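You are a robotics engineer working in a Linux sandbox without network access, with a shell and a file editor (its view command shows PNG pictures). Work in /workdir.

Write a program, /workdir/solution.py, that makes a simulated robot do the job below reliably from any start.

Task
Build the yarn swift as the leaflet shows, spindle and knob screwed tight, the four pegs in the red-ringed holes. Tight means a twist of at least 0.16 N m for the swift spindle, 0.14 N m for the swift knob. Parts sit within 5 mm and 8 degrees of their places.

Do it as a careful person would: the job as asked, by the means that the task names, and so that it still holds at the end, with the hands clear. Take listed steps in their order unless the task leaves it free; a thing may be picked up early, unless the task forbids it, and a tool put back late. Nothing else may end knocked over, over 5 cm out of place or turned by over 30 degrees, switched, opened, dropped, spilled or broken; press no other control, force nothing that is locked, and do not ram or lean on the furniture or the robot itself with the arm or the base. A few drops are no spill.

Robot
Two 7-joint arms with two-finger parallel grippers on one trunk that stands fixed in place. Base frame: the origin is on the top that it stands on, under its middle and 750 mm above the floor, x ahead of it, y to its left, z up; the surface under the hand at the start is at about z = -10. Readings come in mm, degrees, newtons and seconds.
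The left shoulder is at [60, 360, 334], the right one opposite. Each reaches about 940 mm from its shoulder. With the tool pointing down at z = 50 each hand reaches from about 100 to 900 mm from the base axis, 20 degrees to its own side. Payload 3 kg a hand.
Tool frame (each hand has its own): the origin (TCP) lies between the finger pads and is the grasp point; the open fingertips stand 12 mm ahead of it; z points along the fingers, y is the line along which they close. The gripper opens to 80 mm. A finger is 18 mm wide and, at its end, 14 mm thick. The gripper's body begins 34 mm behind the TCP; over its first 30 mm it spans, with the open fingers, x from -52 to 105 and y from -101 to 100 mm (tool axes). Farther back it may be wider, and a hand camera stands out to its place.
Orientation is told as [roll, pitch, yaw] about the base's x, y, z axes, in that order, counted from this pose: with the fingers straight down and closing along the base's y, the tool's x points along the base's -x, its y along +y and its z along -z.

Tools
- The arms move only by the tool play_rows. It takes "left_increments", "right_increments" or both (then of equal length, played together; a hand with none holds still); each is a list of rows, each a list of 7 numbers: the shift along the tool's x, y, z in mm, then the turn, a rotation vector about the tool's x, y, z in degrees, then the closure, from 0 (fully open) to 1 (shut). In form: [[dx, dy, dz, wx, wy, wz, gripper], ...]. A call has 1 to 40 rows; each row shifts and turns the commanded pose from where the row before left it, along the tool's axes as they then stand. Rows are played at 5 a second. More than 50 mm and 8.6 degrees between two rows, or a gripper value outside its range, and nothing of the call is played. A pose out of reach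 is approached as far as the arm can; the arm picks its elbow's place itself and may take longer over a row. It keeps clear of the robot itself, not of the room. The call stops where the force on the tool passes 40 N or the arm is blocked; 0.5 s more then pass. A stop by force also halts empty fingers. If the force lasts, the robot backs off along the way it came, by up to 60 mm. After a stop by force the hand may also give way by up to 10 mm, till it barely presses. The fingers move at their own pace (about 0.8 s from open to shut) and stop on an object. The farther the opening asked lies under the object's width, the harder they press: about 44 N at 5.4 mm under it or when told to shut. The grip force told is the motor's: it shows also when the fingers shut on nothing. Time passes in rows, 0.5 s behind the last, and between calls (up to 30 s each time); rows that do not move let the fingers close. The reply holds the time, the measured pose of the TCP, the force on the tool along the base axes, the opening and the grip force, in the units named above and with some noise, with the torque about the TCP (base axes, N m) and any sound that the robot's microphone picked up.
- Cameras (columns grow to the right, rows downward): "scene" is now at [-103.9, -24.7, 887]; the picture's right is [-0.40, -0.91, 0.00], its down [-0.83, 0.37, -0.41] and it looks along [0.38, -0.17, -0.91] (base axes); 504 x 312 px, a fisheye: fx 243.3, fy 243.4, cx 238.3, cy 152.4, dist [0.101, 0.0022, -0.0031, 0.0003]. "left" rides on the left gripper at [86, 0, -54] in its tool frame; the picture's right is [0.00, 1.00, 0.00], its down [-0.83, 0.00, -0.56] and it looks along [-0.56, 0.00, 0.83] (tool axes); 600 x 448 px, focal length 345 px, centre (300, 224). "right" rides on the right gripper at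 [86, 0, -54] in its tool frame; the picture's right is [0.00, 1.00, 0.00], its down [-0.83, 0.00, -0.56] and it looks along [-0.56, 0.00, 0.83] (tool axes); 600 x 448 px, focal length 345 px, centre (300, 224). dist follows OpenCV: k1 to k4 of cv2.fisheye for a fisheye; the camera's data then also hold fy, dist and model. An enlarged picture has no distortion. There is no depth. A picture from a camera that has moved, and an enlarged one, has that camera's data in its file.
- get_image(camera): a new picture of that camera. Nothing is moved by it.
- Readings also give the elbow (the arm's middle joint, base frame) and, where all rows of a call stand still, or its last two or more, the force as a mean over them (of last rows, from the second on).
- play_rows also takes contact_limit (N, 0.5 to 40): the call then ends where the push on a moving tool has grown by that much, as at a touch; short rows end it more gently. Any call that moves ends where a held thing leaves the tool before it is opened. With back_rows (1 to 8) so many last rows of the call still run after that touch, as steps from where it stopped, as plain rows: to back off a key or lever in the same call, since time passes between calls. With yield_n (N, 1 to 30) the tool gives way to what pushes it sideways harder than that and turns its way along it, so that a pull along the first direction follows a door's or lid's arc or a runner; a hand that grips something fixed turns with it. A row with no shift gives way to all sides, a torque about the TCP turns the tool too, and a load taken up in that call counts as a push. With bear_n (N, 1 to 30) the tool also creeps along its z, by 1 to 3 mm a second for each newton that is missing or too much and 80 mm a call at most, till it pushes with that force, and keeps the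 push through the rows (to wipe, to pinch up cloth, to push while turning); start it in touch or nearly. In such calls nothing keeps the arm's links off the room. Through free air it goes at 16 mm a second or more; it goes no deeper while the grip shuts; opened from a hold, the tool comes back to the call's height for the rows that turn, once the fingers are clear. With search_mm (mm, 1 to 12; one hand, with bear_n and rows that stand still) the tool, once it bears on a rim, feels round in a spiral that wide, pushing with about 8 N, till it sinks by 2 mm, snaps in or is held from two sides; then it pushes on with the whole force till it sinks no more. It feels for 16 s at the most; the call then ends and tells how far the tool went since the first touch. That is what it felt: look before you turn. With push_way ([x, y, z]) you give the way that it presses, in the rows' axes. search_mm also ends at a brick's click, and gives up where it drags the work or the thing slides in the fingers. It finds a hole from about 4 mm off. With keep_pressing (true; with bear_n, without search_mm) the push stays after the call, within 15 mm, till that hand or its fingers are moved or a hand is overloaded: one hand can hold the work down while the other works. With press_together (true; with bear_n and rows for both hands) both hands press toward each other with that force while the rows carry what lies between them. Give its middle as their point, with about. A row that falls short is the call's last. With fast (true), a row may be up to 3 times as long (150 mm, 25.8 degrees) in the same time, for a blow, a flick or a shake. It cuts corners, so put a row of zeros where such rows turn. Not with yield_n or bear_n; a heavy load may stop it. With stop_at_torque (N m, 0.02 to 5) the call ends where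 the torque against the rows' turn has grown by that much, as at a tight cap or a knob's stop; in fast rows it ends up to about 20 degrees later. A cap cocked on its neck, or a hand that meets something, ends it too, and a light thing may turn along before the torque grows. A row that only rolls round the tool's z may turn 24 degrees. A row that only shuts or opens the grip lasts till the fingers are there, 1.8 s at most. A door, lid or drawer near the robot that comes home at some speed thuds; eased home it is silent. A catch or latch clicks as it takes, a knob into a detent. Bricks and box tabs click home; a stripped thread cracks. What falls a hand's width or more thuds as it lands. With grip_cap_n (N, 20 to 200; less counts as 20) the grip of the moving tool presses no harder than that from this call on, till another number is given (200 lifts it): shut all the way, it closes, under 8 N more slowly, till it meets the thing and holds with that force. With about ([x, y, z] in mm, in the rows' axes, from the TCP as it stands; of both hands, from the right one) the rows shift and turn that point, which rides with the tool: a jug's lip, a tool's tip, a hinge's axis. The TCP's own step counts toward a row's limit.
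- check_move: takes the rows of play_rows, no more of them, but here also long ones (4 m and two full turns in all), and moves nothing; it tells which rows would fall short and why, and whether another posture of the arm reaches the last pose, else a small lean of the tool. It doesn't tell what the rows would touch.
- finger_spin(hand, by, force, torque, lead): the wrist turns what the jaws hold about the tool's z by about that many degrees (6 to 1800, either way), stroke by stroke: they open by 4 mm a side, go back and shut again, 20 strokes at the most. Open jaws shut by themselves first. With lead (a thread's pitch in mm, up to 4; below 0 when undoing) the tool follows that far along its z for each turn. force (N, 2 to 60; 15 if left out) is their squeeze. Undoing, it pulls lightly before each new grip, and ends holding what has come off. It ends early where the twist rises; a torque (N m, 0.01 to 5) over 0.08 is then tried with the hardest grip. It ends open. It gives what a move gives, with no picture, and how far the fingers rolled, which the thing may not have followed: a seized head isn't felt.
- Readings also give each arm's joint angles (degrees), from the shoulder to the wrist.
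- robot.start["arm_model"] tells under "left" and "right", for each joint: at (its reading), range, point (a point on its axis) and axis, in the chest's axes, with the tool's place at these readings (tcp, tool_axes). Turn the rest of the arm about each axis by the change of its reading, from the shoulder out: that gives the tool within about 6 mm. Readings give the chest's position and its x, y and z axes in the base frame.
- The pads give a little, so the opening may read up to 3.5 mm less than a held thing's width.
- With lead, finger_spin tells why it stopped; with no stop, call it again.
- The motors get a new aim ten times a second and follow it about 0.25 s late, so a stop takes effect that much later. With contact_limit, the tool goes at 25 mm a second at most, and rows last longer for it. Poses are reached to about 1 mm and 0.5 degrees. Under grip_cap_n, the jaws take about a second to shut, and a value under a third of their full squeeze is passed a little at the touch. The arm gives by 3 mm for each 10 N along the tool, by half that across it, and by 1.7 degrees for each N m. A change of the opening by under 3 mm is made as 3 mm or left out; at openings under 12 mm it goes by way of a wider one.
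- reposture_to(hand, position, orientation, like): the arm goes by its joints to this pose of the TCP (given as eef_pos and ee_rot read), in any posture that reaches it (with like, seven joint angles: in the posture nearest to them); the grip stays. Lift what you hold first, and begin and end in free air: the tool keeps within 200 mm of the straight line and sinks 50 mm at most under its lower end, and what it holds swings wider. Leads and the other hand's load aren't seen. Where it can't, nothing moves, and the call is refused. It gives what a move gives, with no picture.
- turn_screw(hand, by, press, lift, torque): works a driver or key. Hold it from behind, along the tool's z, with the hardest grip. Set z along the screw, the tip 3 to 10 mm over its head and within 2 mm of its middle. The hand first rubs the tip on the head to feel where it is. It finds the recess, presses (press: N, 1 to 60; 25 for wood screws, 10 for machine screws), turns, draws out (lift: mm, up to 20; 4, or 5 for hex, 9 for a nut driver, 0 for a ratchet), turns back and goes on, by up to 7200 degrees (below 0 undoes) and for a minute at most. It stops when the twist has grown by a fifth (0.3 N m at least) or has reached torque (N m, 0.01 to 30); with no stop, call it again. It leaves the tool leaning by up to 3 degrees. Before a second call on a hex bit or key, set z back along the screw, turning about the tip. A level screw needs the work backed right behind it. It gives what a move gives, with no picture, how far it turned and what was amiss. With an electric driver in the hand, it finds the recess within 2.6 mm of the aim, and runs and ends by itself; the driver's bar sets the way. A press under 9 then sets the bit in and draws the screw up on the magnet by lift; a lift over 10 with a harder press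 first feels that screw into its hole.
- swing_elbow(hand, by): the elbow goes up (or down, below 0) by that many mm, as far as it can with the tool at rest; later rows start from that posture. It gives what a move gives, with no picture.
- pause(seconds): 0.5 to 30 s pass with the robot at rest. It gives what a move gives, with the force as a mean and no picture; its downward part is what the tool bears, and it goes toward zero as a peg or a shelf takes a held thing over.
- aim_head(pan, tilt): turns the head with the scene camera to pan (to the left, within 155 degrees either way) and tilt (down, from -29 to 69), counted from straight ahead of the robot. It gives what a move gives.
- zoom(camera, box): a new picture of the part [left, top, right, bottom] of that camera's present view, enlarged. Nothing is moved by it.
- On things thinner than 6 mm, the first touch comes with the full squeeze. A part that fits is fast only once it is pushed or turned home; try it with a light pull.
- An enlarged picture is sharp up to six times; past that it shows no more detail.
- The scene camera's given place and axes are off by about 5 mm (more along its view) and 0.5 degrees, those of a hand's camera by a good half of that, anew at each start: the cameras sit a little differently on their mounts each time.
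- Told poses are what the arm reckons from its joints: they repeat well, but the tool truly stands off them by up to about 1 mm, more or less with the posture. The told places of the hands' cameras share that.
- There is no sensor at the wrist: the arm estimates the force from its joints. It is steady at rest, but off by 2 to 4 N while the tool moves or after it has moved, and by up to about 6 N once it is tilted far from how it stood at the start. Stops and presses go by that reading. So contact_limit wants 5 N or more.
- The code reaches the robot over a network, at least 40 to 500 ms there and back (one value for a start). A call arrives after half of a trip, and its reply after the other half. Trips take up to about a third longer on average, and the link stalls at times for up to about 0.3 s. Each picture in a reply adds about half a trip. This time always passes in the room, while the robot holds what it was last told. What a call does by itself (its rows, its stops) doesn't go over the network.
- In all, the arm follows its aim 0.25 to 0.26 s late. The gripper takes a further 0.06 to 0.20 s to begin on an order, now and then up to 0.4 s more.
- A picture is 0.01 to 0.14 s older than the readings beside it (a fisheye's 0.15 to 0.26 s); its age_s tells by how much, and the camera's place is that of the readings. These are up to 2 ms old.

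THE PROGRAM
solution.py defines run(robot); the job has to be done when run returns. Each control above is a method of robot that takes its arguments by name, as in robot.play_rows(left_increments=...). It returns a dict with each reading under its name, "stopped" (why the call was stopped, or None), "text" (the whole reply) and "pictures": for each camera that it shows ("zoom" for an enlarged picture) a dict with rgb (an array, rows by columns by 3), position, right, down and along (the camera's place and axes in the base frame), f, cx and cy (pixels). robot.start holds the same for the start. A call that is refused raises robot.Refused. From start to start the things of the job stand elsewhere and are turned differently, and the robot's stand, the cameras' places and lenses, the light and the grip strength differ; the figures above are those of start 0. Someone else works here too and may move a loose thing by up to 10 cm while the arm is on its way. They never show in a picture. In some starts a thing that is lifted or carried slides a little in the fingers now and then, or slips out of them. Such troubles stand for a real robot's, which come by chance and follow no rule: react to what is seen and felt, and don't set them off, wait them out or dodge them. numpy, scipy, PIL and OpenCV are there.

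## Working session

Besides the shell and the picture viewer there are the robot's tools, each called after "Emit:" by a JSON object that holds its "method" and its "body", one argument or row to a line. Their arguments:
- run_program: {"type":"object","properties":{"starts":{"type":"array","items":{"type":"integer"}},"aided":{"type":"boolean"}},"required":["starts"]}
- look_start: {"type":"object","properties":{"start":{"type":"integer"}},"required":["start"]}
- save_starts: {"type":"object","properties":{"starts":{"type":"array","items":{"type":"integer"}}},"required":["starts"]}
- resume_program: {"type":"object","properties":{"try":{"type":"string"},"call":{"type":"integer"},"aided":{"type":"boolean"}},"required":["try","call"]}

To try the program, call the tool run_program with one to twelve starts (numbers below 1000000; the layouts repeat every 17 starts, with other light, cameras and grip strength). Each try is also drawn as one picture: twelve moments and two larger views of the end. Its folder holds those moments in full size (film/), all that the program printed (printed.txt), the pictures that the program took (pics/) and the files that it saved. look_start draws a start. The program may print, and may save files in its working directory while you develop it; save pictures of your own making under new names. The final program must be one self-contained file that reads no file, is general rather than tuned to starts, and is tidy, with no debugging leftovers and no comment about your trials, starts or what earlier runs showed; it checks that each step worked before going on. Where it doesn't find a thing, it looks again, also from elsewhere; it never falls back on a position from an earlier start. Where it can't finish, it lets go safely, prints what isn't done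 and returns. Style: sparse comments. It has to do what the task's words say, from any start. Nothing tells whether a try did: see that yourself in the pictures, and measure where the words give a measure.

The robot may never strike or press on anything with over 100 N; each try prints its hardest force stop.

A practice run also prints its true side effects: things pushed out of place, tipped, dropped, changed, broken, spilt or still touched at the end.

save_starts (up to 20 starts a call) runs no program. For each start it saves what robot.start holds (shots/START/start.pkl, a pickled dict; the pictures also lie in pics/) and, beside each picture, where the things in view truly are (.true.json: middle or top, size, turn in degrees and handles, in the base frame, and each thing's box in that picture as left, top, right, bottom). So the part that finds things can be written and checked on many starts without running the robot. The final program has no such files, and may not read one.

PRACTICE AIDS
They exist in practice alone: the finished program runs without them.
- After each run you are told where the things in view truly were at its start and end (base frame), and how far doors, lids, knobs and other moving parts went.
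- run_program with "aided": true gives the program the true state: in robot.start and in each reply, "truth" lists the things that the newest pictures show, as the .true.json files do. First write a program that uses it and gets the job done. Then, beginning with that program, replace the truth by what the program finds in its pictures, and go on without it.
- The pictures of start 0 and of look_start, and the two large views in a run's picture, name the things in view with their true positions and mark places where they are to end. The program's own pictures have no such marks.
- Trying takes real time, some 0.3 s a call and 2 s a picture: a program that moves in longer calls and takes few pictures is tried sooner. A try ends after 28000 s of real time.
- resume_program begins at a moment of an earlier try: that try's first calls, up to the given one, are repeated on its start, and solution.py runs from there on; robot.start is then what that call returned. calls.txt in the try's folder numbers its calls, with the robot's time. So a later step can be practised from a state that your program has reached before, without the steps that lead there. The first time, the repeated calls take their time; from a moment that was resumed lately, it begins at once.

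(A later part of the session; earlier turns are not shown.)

```bash
cd /workdir; cat src/p6_cell.py
```

```text
# ---------------------------------------------------------------- the robot and what it knows

AREA = np.array([(-200., -900.), (850., 900.)])
# The table stands in a corner of the room.
WALLS = [brick((TOP[0] - 20, -2000, -500), (900, 2000, 2000)), brick((-900, -1500, -500), (900, -TOP[1] - 250, 2000))]
LIKELY, SURE = .36, .47


class Cell:
    def __init__(self, robot):
        self.robot, self.readings = robot, robot.start
        self.things, self.built, self.stands, self.mirages = [], [], [], []
        self.lost, self.top, self.walls = {}, None, []
        self.table, self.scale, self.floor = -5., 1., 300.
        self.head_error, self.setbacks = np.eye(4), 0
        self.arms = [Arm(self, name) for name in SIDES]

    def call(self, name, **arguments):
        reply = getattr(self.robot, name)(**arguments)
        if 'left_eef_pos' in reply:
            self.readings = reply
            for arm in self.arms:
                if arm.load:
                    arm.load.pose = arm.tool @ arm.hold
        return reply

    def zoom(self, camera, corners):
        return self.call('zoom', camera=camera, box=np.round(corners).astype(int).ravel().tolist())['pictures']['zoom']

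    def seen_solids(self, skip=()):
        return FIXTURES + [solid for thing in self.things if thing not in skip for solid in thing.solids()]

    def solids(self, skip=()):
        return self.seen_solids([*skip] + [arm.load for arm in self.arms]) + self.stands + self.walls

    def on_table(self, points, margin=0.):
        return (abs(carry(inv(self.top), points)) < TOP - margin)[..., :2].all(-1)

    def park(self):
        for arm in sorted(self.arms, key=lambda arm: -arm.side * arm.tool[1, 3]):
            arm.park()

    def overview(self):
        """The table from the head, put together from enlarged pictures."""
        self.park()
        self.call('aim_head', pan=0, tilt=68)
        whole = self.call('get_image', camera='scene')['pictures']['scene']
        size, middle = np.array(whole['rgb'].shape[1::-1]), np.array([whole['cx'], whole['cy']])
        boxes = [(-.9, -.7, .9, .45)] + [(u - .28, v - .19, u + .28, v + .19) for u in (-.5, .5, 0) for v in (.2, -.15)]
        picture = dict(whole, f=850., cx=850., cy=650., rgb=np.zeros((1050, 1700, 3), np.uint8))
        for box in boxes:
            part = self.zoom('scene', np.clip(middle + whole['f'] * np.reshape(box, (2, 2)), 0, size))
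            k = picture['f'] / part['f']
            warp = np.array([[k, 0, picture['cx'] - .5 - k * (part['cx'] - .5)],
                             [0, k, picture['cy'] - .5 - k * (part['cy'] - .5)]])
            cv2.warpAffine(part['rgb'], warp, (1700, 1050), picture['rgb'], cv2.INTER_LINEAR, cv2.BORDER_TRANSPARENT)
        return View(picture, self.head_error, [solid for arm in self.arms for solid in ball_solids(arm.body())])

    def vantage(self, point, distance):
        """The arm and the posture that suit best for a look at a point."""
        best, solids = (np.inf, None, None), self.solids()
        around = [solid for solid in solids if solid_distance(point, [solid]) > 0]
        for slant, turn, arm in itertools.product((25, 12, 40), range(0, 360, 45), self.arms):
            extra = .3 * abs(slant - 25) + 3 * arm.parked
            camera = shift(point) @ spin(Z, turn) @ DOWN @ spin(Y, -slant) @ shift(0, 0, -distance) @ spin(Z, 90)
            if extra < best[0] and solid_distance(np.linspace(point, camera[:3, 3], 40)[4:], around).min() > 12:
                cost, q = arm.reach([camera @ inv(arm.mount)], 80, solids, best[0] - extra)
                best = cheapest([best, (cost + extra, arm, q)])
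        return best[1:]

    def peer(self, point, distance):
        """Aims a hand's camera at a point; returns that arm, or None where neither can."""
        for _ in range(3):
            arm, q = self.vantage(point, distance)
            with suppress(Setback):
                if arm:
                    arm.visit(q)
                return arm
        return None

    def outlooks(self, spots=()):
        """Pictures of the table: from a hand at the given spots, from the head, then piece by piece from the hands."""
        def glances(points):
            for point in points:
                arm = self.peer(np.append(point[:2], self.table + 50), 420)
                if arm:
                    yield arm.look()

        yield from glances(spots)
        view = self.overview()
        if self.top is None:
            self.top = find_top(view)
            self.walls = place_solids(self.top, WALLS)
        yield view
        yield from glances(carry(self.top, [(x, y, 0) for y in (0, -430, 430) for x in (150, -200)]))

    def refine(self, view, thing, solids, reach, starts=(np.eye(4),)):
        """A copy of a loose thing, moved to where it fits the picture best."""
        unsteady = thing.kind in ('peg', 'leaflet') or thing.kind == 'knob' and lean(thing.pose) > 45
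        rise, tip = (4, 6) if thing.form in ('peg', 'washer') else (.4, 1 if unsteady else .1)
        growth = 0 if self.built else .05
        pivot = shift(*thing.middle[:2], self.table if growth else thing.spot[2])
        spread = [reach * 2, reach * 2, rise, tip, tip, 4, growth]
        return thing.moved(*fit(view, [thing], spread, reach, pivot, solids, starts))

    def candidates(self, view, kind, rest, solids, area=AREA, count=10):
        """The likeliest places of a kind of thing that rests in a given way, the best first."""
        form, T, step, slack = rest
        coarse, spots = (np.mgrid[area[0, 0]:area[1, 0]:pitch, area[0, 1]:area[1, 1]:pitch, :1].reshape(3, -1).T
                         + self.table * Z for pitch in (20, 1.3 * slack))
        coarse = coarse[self.on_table(coarse, 35) & view.frames(coarse, -20)] + 12 * Z
        seen = cKDTree(coarse[~view.hides(coarse + unit(view.eye - coarse) * 15, view.blockers + solids), :2])
        thing = Thing(kind, form, scaled(T, self.scale), self.scale)

        def free(points):
            return (seen.query(points[..., :2], distance_upper_bound=25)[0] < 25) & self.on_table(points, 45)

        spots = spots[free(spots)]
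        if not thing.is_bar:
            moves = search(view, thing, np.arange(0, 360, step), spots, slack, count)
        elif lean(T) < 45:
            rings = [T[:3, 3] for T in search(view, Thing('ring', 'ring', np.eye(4), self.scale), [0], spots, 2., 40)]
            rings.sort(key=lambda ring: -redness(view, ring + 22 * self.scale * Z, self.scale))
            moves = [T for ring in rings[:count // 2]
                     for T in search(view, thing, np.arange(0, 360, step), ring[None], slack, 1)]
        else:
            streaks = find_streaks(view, self.table + 18, self.scale,
                                   lambda grid: free(grid) & (solid_distance(grid, solids) > 8))
            moves = [move for T in streaks for turn in range(0, 360, step)
                     for move in search(view, thing, heading(T[:3, 0]) + turn + np.arange(-8, 9),
                                        spots[norm(spots - T[:3, 3], axis=1) < 70], slack, 4)]
        sizes = (.95, 1, 1.05) if not self.built else (1,)
        found = [self.refine(view, thing.moved(move * [size, size, size, 1]), solids, 2 * slack)
                 for move in moves for size in sizes]
        for guess in found:
            edges = guess.edges(view.eye, 6)[:, :3]
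            shown = view.frames(edges) & ~view.hides(edges, view.blockers + solids)
            others = solids if form in STANDS else solids + self.stands
            apart = (solid_distance(guess.middle, others) > 7
                     and (solid_distance(edges, others) < -3).sum() < .15 * len(edges))
            guess.score *= apart and self.on_table(guess.middle, 35) and shown.mean() ** .4
        return sorted((guess for guess in found if guess.score > LIKELY), key=lambda guess: -guess.score)

    def track(self, arm, thing):
        """Brings a loose thing's pose up to date with the hand's camera; returns the picture if it was seen."""
        solids, guesses = self.seen_solids([thing]), [thing]
        for guess in guesses:
            view = arm.look(guess.spine, 45)
            found = self.refine(view, guess, solids, 7)
            if found.score <= SURE:  # a stronger line close by may have drawn the outline aside
                found = self.refine(view, guess, solids, 7, [shift(5 * way) for way in (X, Y, -X, -Y)])
                found.score -= .1
            if (found.score > SURE
                    and view.hides(found.spine + 25 * unit(view.eye - found.spine), view.blockers).mean() < .6):
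                thing.form, thing.pose, thing.score = found.form, found.pose, found.score
                return view
            if guess is thing:
                area = thing.middle[:2] + [[-270], [270]]
                guesses += self.guesses(arm.look(thing.middle, 190), thing.kind, RESTS[thing.kind], solids, area, 6)[:2]
        return None

    def guesses(self, view, kind, rests, solids, area=AREA, count=10):
        found = [(guess.score + .1 * (rest is RESTS[kind][0])
                  - norm(guess.middle - self.lost.get(kind, guess.middle)) / 2500, guess)
                 for rest in rests for guess in self.candidates(view, kind, rest, solids, area, count)]
        return [guess for _, guess in sorted(found, key=lambda entry: -entry[0])]

    def discover(self, view, kind, rests):
        """A thing of this kind that the picture suggests and a close look bears out, and the arm that looked."""
        tried = 0
        for guess in self.guesses(view, kind, rests, self.seen_solids(), count=30 if kind in self.lost else 10):
            if tried < 2 and not any(old.form == guess.form and norm(old.middle - guess.middle) < 30
                                     for old in self.mirages):
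                tried += 1
                self.mirages.append(guess)
                arm = self.peer(guess.middle, 300)
                close = arm and self.track(arm, guess)
                if close:
                    guess.paleness = paleness(close, guess)
                    return self.mirages.pop(), arm
        return None, None

    def survey(self, kinds):
        """Looks for those of the listed things whose places are not known."""
        views, fresh = [], self.outlooks([*self.lost.values()])

        def pictures():
            yield from list(views)
            for view in fresh:
                views.append(view)
                yield view

        for count, kind in enumerate(kinds, 1):
            if len(self.every(kind)) != kinds[:count].count(kind) - 1:
                continue
            rounds = [RESTS[kind]] if kind in self.lost else [RESTS[kind][:1], RESTS[kind]]
            for view, rests in ((view, rests) for rests in rounds for view in pictures()):
                thing, arm = self.discover(view, kind, rests)
                if thing:
                    self.things.append(thing)
                    self.stands = [stand for stand in self.stands if norm(stand[0][:2, 3] - thing.spot[:2]) > 8]
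                    self.lost.pop(kind, None)
                    if kind in kinds[count:]:
                        views.insert(0, arm.look())
                    break

    def review(self, things):
        """Looks again at loose parts, which may have been moved since they were seen."""
        for thing in [thing for thing in things if thing not in self.built and thing.kind != 'leaflet']:
            arm = self.peer(thing.middle, 300)
            if arm and not self.track(arm, thing):
                self.forget(thing)

    def neighbours(self, thing):
        return [other for other in self.things
                if other is not thing and solid_distance(thing.spine, other.solids()).min() < 110]

    def leave_stand(self, thing):
        self.stands += place_solids(thing.pose, STANDS.get(thing.form, []), thing.scale)
        thing.form = thing.kind

    def forget(self, thing):
        self.leave_stand(thing)
        self.things.remove(thing)
        self.lost[thing.kind] = thing.middle
        self.mirages = []

    def every(self, kind):
        return [thing for thing in self.things if thing.kind == kind]

    def find_foot(self, view, foot, within, solids):
        area = foot.spot[:2] + [[-within], [within]]
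        return next(iter(self.candidates(view, 'foot', RESTS['foot'][0], solids, area, 4)), None)

    def orient(self):
        """Finds the leaflet and the foot; the foot tells the kit's size, the table's height and the cameras' errors."""
        self.things, self.head_error, sighted = [], np.eye(4), {}
        for view in self.outlooks():
            for kind in [kind for kind in ('leaflet', 'foot') if kind not in sighted]:
                for guess in self.candidates(view, kind, RESTS[kind][0], self.seen_solids())[:1]:
                    if guess.score > SURE:
                        self.things.append(guess)
                        sighted[kind] = view.eye
            if len(sighted) == 2:
                break
        if 'foot' not in sighted:
            raise Setback('the foot was not found')
        foot, eye = self.every('foot')[0], sighted['foot']
        measures = [measure for measure in (self.calibrate(arm, foot) for arm in self.arms) if measure]
        if not measures:
            raise Setback('the foot is out of reach')
        self.table, self.scale = np.mean([(measure.spot[2], measure.scale) for measure in measures], axis=0)
        seen = eye + (foot.spot - eye) * self.scale / foot.scale
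        for leaflet in self.every('leaflet'):
            if (sighted['leaflet'] == eye).all():
                leaflet.pose = shift(*(measures[-1].spot - foot.spot)[:2], 0) @ leaflet.pose
        foot.pose, foot.scale = shift(*measures[-1].spot[:2], self.table), self.scale
        if eye[2] > 750:
            self.head_error = shift(foot.spot - seen)
        self.built, self.floor = [foot], self.table + 140

    def calibrate(self, arm, foot):
        """Measures the foot and how the hand's camera really sits, from two heights and four rolls of the wrist."""
        top = foot.at(0, 0, 70)
        options = []
        for slant, turn, roll in itertools.product((0, 12, 24, -15, -30), (0, -40, 40), (0, 180)):
            aim = (shift(top) @ spin(Z, heading(top - arm.linkage.shoulder) + turn)
                   @ spin(Y, slant) @ spin(Z, roll) @ DOWN)
            cost, q = arm.reach([aim @ shift(0, 0, -230), aim @ shift(0, 0, -80)], 24, self.solids(), rolling=True)
            options.append((cost + .2 * abs(slant - 12 * (self.setbacks % 3)), q))
        cost, q = min(options, key=lambda option: option[0])
        if cost == np.inf:
            return None
        arm.mount_error = np.eye(4)
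        arm.open(24)
        arm.visit(np.append(q[:6], 90))
        foot, sights = self.find_foot(arm.look(foot.middle, 150), foot, 40, []), []
        if not foot or foot.score < SURE:
            raise Setback('the foot is not where it was seen')
        for far, reading in ((1, 90), (1, -90), (0, -180), (0, 0)):
            arm.wind(reading)
            if len(sights) == 2:
                arm.go(arm.tool @ shift(0, 0, 150), 15)
            arm.play([[0] * 6])
            sights.append((arm.tool, arm.look(foot.middle, 105), far))
        sights.append((arm.tool, arm.look(carry(arm.tool, pad_edges(arm.gap)[:, :3]), 12), None))
        foot, arm.mount_error = adjust_mount(foot, sights, arm.mount[:3, 3], arm.gap)
        if foot.score < SURE:
            raise Setback(f'the {arm.name} camera could not be set true')
        return foot
```

```bash
cd /workdir; cat src/p7_handling.py
```

```text
# ---------------------------------------------------------------- taking and carrying

# Where the jaws may take a part: offset along x, height, width between the pads, the hand's roll round x, its tilts.
GRIPS = {
    'spindle': [(0, 101, 12, 0, (0,)), (0, 42, 36, 0, (-90, -75, -105, -120)), (0, 30, 36, 0, (105, 120)),
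                (0, 52, 36, 0, (-90, -75, -60, 90, 75, 60)),
                *((0, height, width, 0, (-90, 90, 120, -60)) for height, width in ((80, 36), (101, 12), (7, 32)))],
    'washer': [(0, 9, 56, 0, (0, 12, -12))],
    'knob': [(0, 26, 32, 0, (0, 15, -15, 30)), (0, 23, 32, 0, (-47, -60, -90, 90, 120, 135, 165, -135)),
             (0, 18, 36, 90, (0,)), (0, 18, 36, -90, (0,)),
             *((0, 16, 40, roll, (-90, -60, -45)) for roll in (45, -45, 135, -135))],
    'peg': [(0, 89, 13, 0, (0, 15, -15, 30, -30, 45, -45)),
            *((0, height, 13, 0, (-90, 90, 120, 135, -60)) for height in (48, 38, 65, 88))],
}
GRIPS['dark arm'] = GRIPS['pale arm'] = [
    (36, 15, 30, 0, (0,)), (46, 15, 30, 0, (0, 15, -15, 30)), (-60, 11, 22, 90, (0, -15)),
    (-60, 11, 22, -90, (0, -15)), (46, 7, 30, 180, (0, 15)), (-60, 15, 30, 0, (0,))]
# How far over its seat a held part leaves that seat in the camera's sight.
SIGHT = {'spindle': 55, 'washer': 80, 'dark arm': 60, 'pale arm': 60, 'knob': 32, 'peg': 42}
SCREWED = ('spindle', 'knob')
DETOUR, GRIP_CAP, PUSH_START = 120., 38., 24.
Option = namedtuple('Option', 'cost arm grip pose path aside posture', defaults=[np.inf] + [None] * 6)


class Grip(namedtuple('Grip', 'pose width opening cost skew')):
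    def on(self, pose):
        """The tool's pose for taking a part that lies in the given one."""
        tool = pose @ self.pose
        return nudge(shift(tool[:3, 3]), [0, 0, 0, 0, 0, self.skew]) @ tool if self.skew else tool


def grips(thing, skew=0):
    """The grips on a part. With a skew, the closing jaws have to swing it into line."""
    s = thing.scale
    return [Grip(shift(x * s, 0, height * s) @ spin(X, roll) @ DOWN @ spin(Y, tilt), width * s,
                 min(width * s + (12 if thing.kind == 'peg' and rank else 22) + skew ** 2 / 80, 80),
                 4 * rank + .5 * abs((tilt + 45) % 90 - 45) + abs(skew), skew)
            for rank, (x, height, width, roll, tilts) in enumerate(GRIPS[thing.kind]) for tilt in tilts]


def alike(thing, pose):
    """The poses in which a part looks as it does in this one."""
    return [pose @ spin(Z, angle) for angle in range(0, 360, 180 if thing.is_bar else 30)]


def receiving(thing):
    """The grip with which a hand takes a part over from the other one."""
    return grips(thing)[-1 if thing.is_bar else 0]


def leaves_room(thing, grip):
    """Whether a part can be taken over from this grip."""
    giver, taker = (place_balls(g.pose, np.vstack([HAND_BALLS, finger_balls(g.opening)]))
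                    for g in (grip, receiving(thing)))
    room = ball_distance(place_balls(np.array(alike(thing, np.eye(4))), taker), giver) - taker[:, 3]
    return room.min(1).max() > 12


def facing(thing, pose, model):
    """The turn about its own z that leaves a part's pose as good as it is and makes it face as the model does."""
    angle = heading((inv(pose) @ model)[:3, 0])
    return spin(Z, 180 * round(angle / 180) if thing.is_bar else angle)


def paths(point, low, high):
    """Ways down to a point, as offsets from it, with their costs: straight, slanting in under a shoulder, or short."""
    out = outward(point)
    return [([high * Z, low * Z], 0), ([.6 * high * out + .75 * high * Z, low * Z], 8),
            ([.8 * high * out + (low + 15) * Z, low * Z], 16), ([(low + 25) * Z, low * Z], 24)]


def low_paths(tool):
    """Ways in under something: along the fingers, or level and square to the line in which they close."""
    level = unit(np.cross(tool[:3, 1], Z))
    return [([-170 * tool[:3, 2], -40 * tool[:3, 2]], 28),
            *(([140 * way + 30 * Z, 35 * way + 10 * Z], 32) for way in (level, -level))]


class Handling(Cell):
    def approach(self, arm, grip, thing, poses, ways, solids, sidesteps=(0 * Z,), ducking=False):
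        """The best way for an arm to come down on a part in one of the poses, at first off by a sidestep."""
        best, room = Option(), np.minimum(thing.balls()[:, 3], solid_distance(thing.spine, solids) - 6)
        plans = [(extra + grip.cost, path, pose, tool) for pose, tool in zip(poses, map(grip.on, poses))
                 if abs(tool[2, 1]) < .15 and lean(tool @ DOWN) < 54 and clears([tool], HAND_BALLS, solids)
                 for path, extra in ways + low_paths(tool) * ducking]
        for (extra, path, pose, tool), aside in itertools.product(sorted(plans, key=lambda plan: plan[0]), sidesteps):
            if extra >= best.cost:
                break
            aside = pose[:3, :3] @ aside
            balls, stops = place_balls(pose, thing.balls()), [path[0] + aside, path[1] + aside, path[1]]
            swept = balls[:, :3] + np.linspace(stops[:2], stops[1:], 6).reshape(-1, 1, 3)
            if (solid_distance(swept, solids) > room).all():
                cost, q = arm.reach([shift(stop) @ tool for stop in stops] + [tool],
                                    grip.opening, solids, best.cost - extra)
                best = cheapest([best, Option(cost + extra, arm, grip, pose, path, aside, q)])
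        return best

    def delivery(self, arm, grip, thing, seat):
        """The best way for an arm that has this grip on a part to bring it to its seat."""
        solids, extra = self.solids([thing] + self.every('spindle')), 0
        if thing.is_bar and grip.pose[0, 3] < 0:  # its middle hole is out of the camera's sight
            return Option()
        if thing.kind in SCREWED:
            axial = grips(thing)[0]
            extra = min(arm.reach([pose @ axial.pose], axial.opening, solids, rolling=True)[0]
                        for pose in alike(thing, seat)[::4])
            if extra == np.inf:
                return Option()
        ways = paths(seat[:3, 3], SIGHT[thing.kind], 100)
        sidesteps = [75 * Y, -75 * Y] if thing.is_bar else [grip.pose[:3, 2] * [-60, -60, 0]]
        option = self.approach(arm, grip, thing, alike(thing, seat), ways, solids, sidesteps)
        return option._replace(cost=option.cost + 2 * extra)

    def pickup(self, thing, seat):
        """The best way to take a part, if possible such that the same hand can fit it."""
        best, top, solids = Option(), thing.heights.max(), self.solids([thing])
        relayed = {arm: min(self.delivery(arm.other, grips(thing)[0], thing, seat).cost, DETOUR) for arm in self.arms}
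        hard = thing.misses > 2
        skews = {'peg': (0, 30, -30, 55, -55), 'knob': (0,) + (15, -15, 30, -30) * hard}.get(thing.form, (0,))
        for grip, arm in itertools.product([grip for skew in skews for grip in grips(thing, skew)], self.arms):
            if 2 * grip.cost < best.cost and not (grip.skew and best.cost < 2 * DETOUR):
                ways = paths(thing.spot, max(top - (thing.pose @ grip.pose)[2, 3], 6) + 21, 170)
                option = self.approach(arm, grip, thing, alike(thing, thing.pose), ways, solids, ducking=hard)
                if option.cost < best.cost:
                    onward = self.delivery(arm, grip, thing, seat).cost
                    if onward > DETOUR:
                        onward = DETOUR + relayed[arm] + 40 * (not leaves_room(thing, grip))
                    best = cheapest([best, option._replace(cost=option.cost + onward)])
        return best

    def close_on(self, arm, thing, grip):
        arm.shut(GRIP_CAP)
        if not -4 < arm.gap - grip.width < 2.5:
            arm.open(grip.opening)
            raise Setback(f'the jaws missed the {thing.kind}')
        arm.load, arm.hold, arm.grip = thing, inv(grip.pose), grip._replace(skew=0)

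    def release(self, arm):
        arm.load = None
        arm.open(arm.grip.opening)

    def over_table(self, tool, room):
        """A pose of the tool, raised if need be so that the fingertips have this room under them."""
        return shift(0, 0, max(self.table + room + abs(tool[2, :3]) @ [9, 0, 12] - tool[2, 3], 0)) @ tool

    def descend(self, thing, option):
        """Brings a hand down to a loose part, with an eye on it; returns the pose that it went to."""
        _, arm, grip, thing.pose, path, _, posture = option

        def goal():
            return self.over_table(grip.on(thing.pose), .7)

        arm.open(grip.opening)
        arm.visit(posture)
        for offset in path:
            arm.go(shift(offset) @ goal())
            if arm.faces(thing.middle) and not self.track(arm, thing):
                arm.barred.append(arm.tool)
                self.forget(thing)
                raise Setback(f'the {thing.kind} is not seen where it was')
            if not near(thing.pose, option.pose, 10, 8):
                raise Setback(f'the {thing.kind} has moved')
            arm.trail.append(goal()[:3, 3] + offset)
        arm.go(shift(path[-1]) @ goal(), exact=True)
        arm.go(goal(), 8, exact=True)
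        return goal()

    def take(self, thing, option):
        arm, grip = option.arm, option.grip
        tool = self.descend(thing, option)
        self.close_on(arm, thing, grip)
        arm.hold = inv(tool) @ grip.on(thing.pose) @ arm.hold
        thing.socket = thing.pose if thing.form == 'peg in block' else None
        self.leave_stand(thing)
        if thing.is_bar:
            self.ease_out(arm, thing)
        arm.retreat()

    def ease_out(self, arm, bar):
        """Has a bar drawn away from the robot's base before it is lifted, since its end can catch there."""
        room = solid_distance(bar.spine, arm.keep_out)
        away = max(25 - room.min(), 0) * outward(bar.spine[room.argmin()])
        if away.any() and solid_distance(bar.spine + away, self.solids()).min() > 22:
            arm.trail = [point + away for point in arm.trail + [arm.tool[:3, 3] + 3 * Z]]

    def pushing(self, thing, push, solids):
        """The best way to get the jaws down behind a part and to move them on by `push`."""
        line = thing.middle - np.arange(0, 240, 2)[:, None] * unit(push)
        behind, best = line[np.argmax(solid_distance(line, thing.solids()) > PUSH_START)], Option()
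        ways = paths(behind, thing.heights.max() - self.table + 25, 170)
        for (path, extra), tilt, turn, arm in itertools.product(ways, (0, 20, -20, 45, -45), (0, 90, -90), self.arms):
            tool = self.over_table(shift(*behind[:2], self.table) @ spin(Z, heading(-push) + turn)
                                   @ DOWN @ spin(Y, tilt), max(behind[2] - self.table - 4, 1))
            extra += .3 * abs(tilt) + .2 * abs(turn)
            if extra < best.cost:
                cost, q = arm.reach([shift(stop) @ tool for stop in (*path, 0 * Z, push)], 0, solids, best.cost - extra)
                grip = Grip(inv(thing.pose) @ tool, 0, 0, 0, 0)
                best = cheapest([best, Option(cost + extra, arm, grip, thing.pose, path, push, q)])
        return best

    def shove(self, thing, seat):
        """Pushes a hemmed-in part over the table with shut jaws, to where it can be taken."""
        solids, best, span = self.solids([thing]), Option(), (thing.spine[-1] - thing.spine[0])[:2]
        room = min(solid_distance(thing.spine, solids).min() - 2, .6 * thing.balls()[0, 3])
        for length, angle in itertools.product((50, 90, 140, 200, 280), range(0, 360, 90 if norm(span) > 40 else 30)):
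            push = spin(Z, heading(span) + angle)[:3, 0] * length
            swept = thing.spine + np.linspace(0, push, 30)[:, None]
            if length < best.cost and solid_distance(swept, solids).min() > room and self.on_table(swept[-1], 80).all():
                option = self.pushing(thing, push, solids)
                if option.cost + length < best.cost:
                    thing.pose = shift(push - 12 * unit(push)) @ option.pose
                    onward = self.pickup(thing, seat).cost / 4
                    thing.pose = option.pose
                    best = cheapest([best, option._replace(cost=option.cost + length + onward)])
        if best.arm:
            tool = self.descend(thing, best)
            best.arm.trail.append(tool[:3, 3])
            best.arm.move(shift(best.aside) @ tool, 3, contact_limit=12)
            thing.pose = best.arm.tool @ inv(tool) @ thing.pose
            self.forget(thing)

    def inspect(self, arm, viewer=None):
        """Sees how the part now sits between an arm's fingers; tells whether that is about as expected."""
        thing, tool, expected = arm.load, arm.tool, arm.hold
        if not arm.gripping:
            raise Setback(f'the {thing.kind} slipped out')
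        thing.pose = tool @ expected
        spread = [2, 2, 2, 1, 2, 1] if viewer else [2, .3, 2, .5, 2, .5]

        def refit(guess, margin, starts=lambda view: [np.eye(4)]):
            view = (viewer or arm).look(guess.spine[:3 if thing.kind == 'peg' and not viewer else None], margin)
            return guess.moved(*fit(view, [guess], spread, 3, tool, starts=starts(view)))

        def slides(view):
            spots, centred = carry(tool, np.mgrid[-15:16:1.5, :1, -15:19:1.5].reshape(3, -1).T), shift(-tool[:3, 3])
            moves = [move @ centred for turns in np.arange(-62, 63, 2).reshape(7, -1)
                     for move in search(view, thing.moved(centred), turns, spots, 1.2, 2, tool[:3, 1])]
            return [np.eye(4)] + [move for move in moves if clears_hand(thing.moved(move))]

        def clears_hand(guess):
            return solid_distance(carry(tool, [arm.mount[:3, 3], (0, 0, -55), (-34, 0, -66)]),
                                  guess.solids()).min() > 14

        found = refit(thing, 28)
        if found.score < .65:
            slid = refit(thing, 70, slides)
            if not near(slid.pose, found.pose, 1.5, 1.5):
                slid = refit(slid, 28)
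                found = slid if slid.score > found.score + .06 and clears_hand(slid) else found
        if found.score < .3:
            raise Setback(f'the {thing.kind} is not seen in the hand')
        thing.pose, thing.score, arm.hold = found.pose, found.score, inv(tool) @ found.pose
        return near(inv(arm.hold), inv(expected), 8, 6)

    def confirm_hold(self, arm, viewer=None):
        if not self.inspect(arm, viewer):
            raise Setback(f'the {arm.load.kind} slid in the fingers')

    def hand_over(self, giver):
        """Passes a part to the other hand, which takes it by its top; tells whether there was room for that."""
        thing, taker, grip = giver.load, giver.other, receiving(giver.load)
        solids, back, best = self.solids(), shift(0, 0, -80), (np.inf, None, None)
        spots = [(380, 0, 330), (330, 0, 420), (420, 80, 420)]
        for tilt, spot, turn in itertools.product((45, 20, 85), spots, range(0, 360, 90)):
            tool = shift(spot) @ spin(X, -tilt * giver.side) @ spin(Z, turn) @ DOWN
            _, toward, up = (tool @ giver.hold)[:3, 2]
            if up < -.2 or toward * taker.side < .2 or best[0] < 15:
                continue
            cost, q = giver.reach([tool @ back, tool], giver.grip.opening, solids)
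            if cost < best[0]:
                q = giver.linkage.follow(q[None], tool)[0][0]
                body = giver.body(q)[:-len(thing.balls())]
                for pose in alike(thing, tool @ giver.hold):
                    more, posture = taker.reach([pose @ grip.pose @ back, pose @ grip.pose],
                                                grip.opening, solids, other=body)
                    best = cheapest([best, (cost + more, q, posture)])
        if best[0] == np.inf:
            return False
        giver.visit(best[1])
        taker.open(grip.opening)
        taker.travel(best[2])
        for distance in (45, 0):
            self.confirm_hold(giver, taker)
            taker.trail.append(taker.tool[:3, 3])
            thing.pose = thing.pose @ facing(thing, thing.pose, taker.tool @ inv(grip.pose))
            taker.go(thing.pose @ grip.pose @ shift(0, 0, -distance), 12, exact=True)
        self.close_on(taker, thing, grip)
        self.release(giver)
        giver.move(giver.tool @ back)
        taker.trail = []
        giver.park()
        return True

    def resting_places(self, thing, solids):
        """The forms and poses in which a part can be left: in its block, or on the table where there is most room."""
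        if thing.socket is not None:
            yield 'peg in block', thing.socket
        rests = [Thing(form, form, spin(rotvec(T)), self.scale) for form, T, _, _ in RESTS[thing.kind]
                 if form == thing.kind]
        rests = [shift(0, 0, -rest.heights.min()) @ spin(Z, turn) @ rest.pose for rest in rests
                 for turn in range(0, 360, 45 if thing.is_bar or lean(rest.pose) > 45 else 360)]
        spots = np.mgrid[160:561:40, -480:481:40, :1].reshape(3, -1).T + self.table * Z
        spots = spots[self.on_table(spots, 230 if thing.is_bar else 130)]
        away = norm(spots - self.built[0].spot, axis=1)
        room = np.minimum(solid_distance(spots + 20 * Z, solids), away - 190)
        for spot, rest in itertools.product(spots[np.argsort(.1 * away - np.minimum(room, 100))], rests):
            if solid_distance(carry(shift(spot) @ rest, thing.balls()[:, :3]), solids).min() > 45:
                yield thing.kind, shift(spot) @ rest

    def set_down(self, arm, seat):
        """Puts the held part where it can be taken anew with a grip that suits its seat."""
        thing, grip, solids, options = arm.load, arm.grip._replace(pose=inv(arm.hold)), self.solids(), []
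        for form, pose in self.resting_places(thing, solids):
            ways = paths(pose[:3, 3], 40, 170)[:None if form in STANDS else 1]
            option = self.approach(arm, grip, thing, alike(thing, pose), ways, solids)
            if option.arm:
                thing.pose = option.pose
                onward = min(self.pickup(thing, seat).cost, 500)
                options.append((option.cost + onward + 100 * (form not in STANDS), option, form))
            if len(options) == 14:
                break
        _, option, form = cheapest(options)
        if not option:
            raise Setback(f'no room to set the {thing.kind} down')
        thing.socket = None
        arm.visit(option.posture)
        for offset in option.path:
            arm.go(shift(offset) @ option.pose @ grip.pose, exact=True)
            arm.trail.append(arm.tool[:3, 3])
        if arm.lower(shift(0, 0, -.5) @ option.pose @ grip.pose, 6) > 8 and form in STANDS:
            raise Setback('the peg did not go back into its block')
        self.release(arm)
        thing.form, thing.pose = form, option.pose
        arm.retreat()
```

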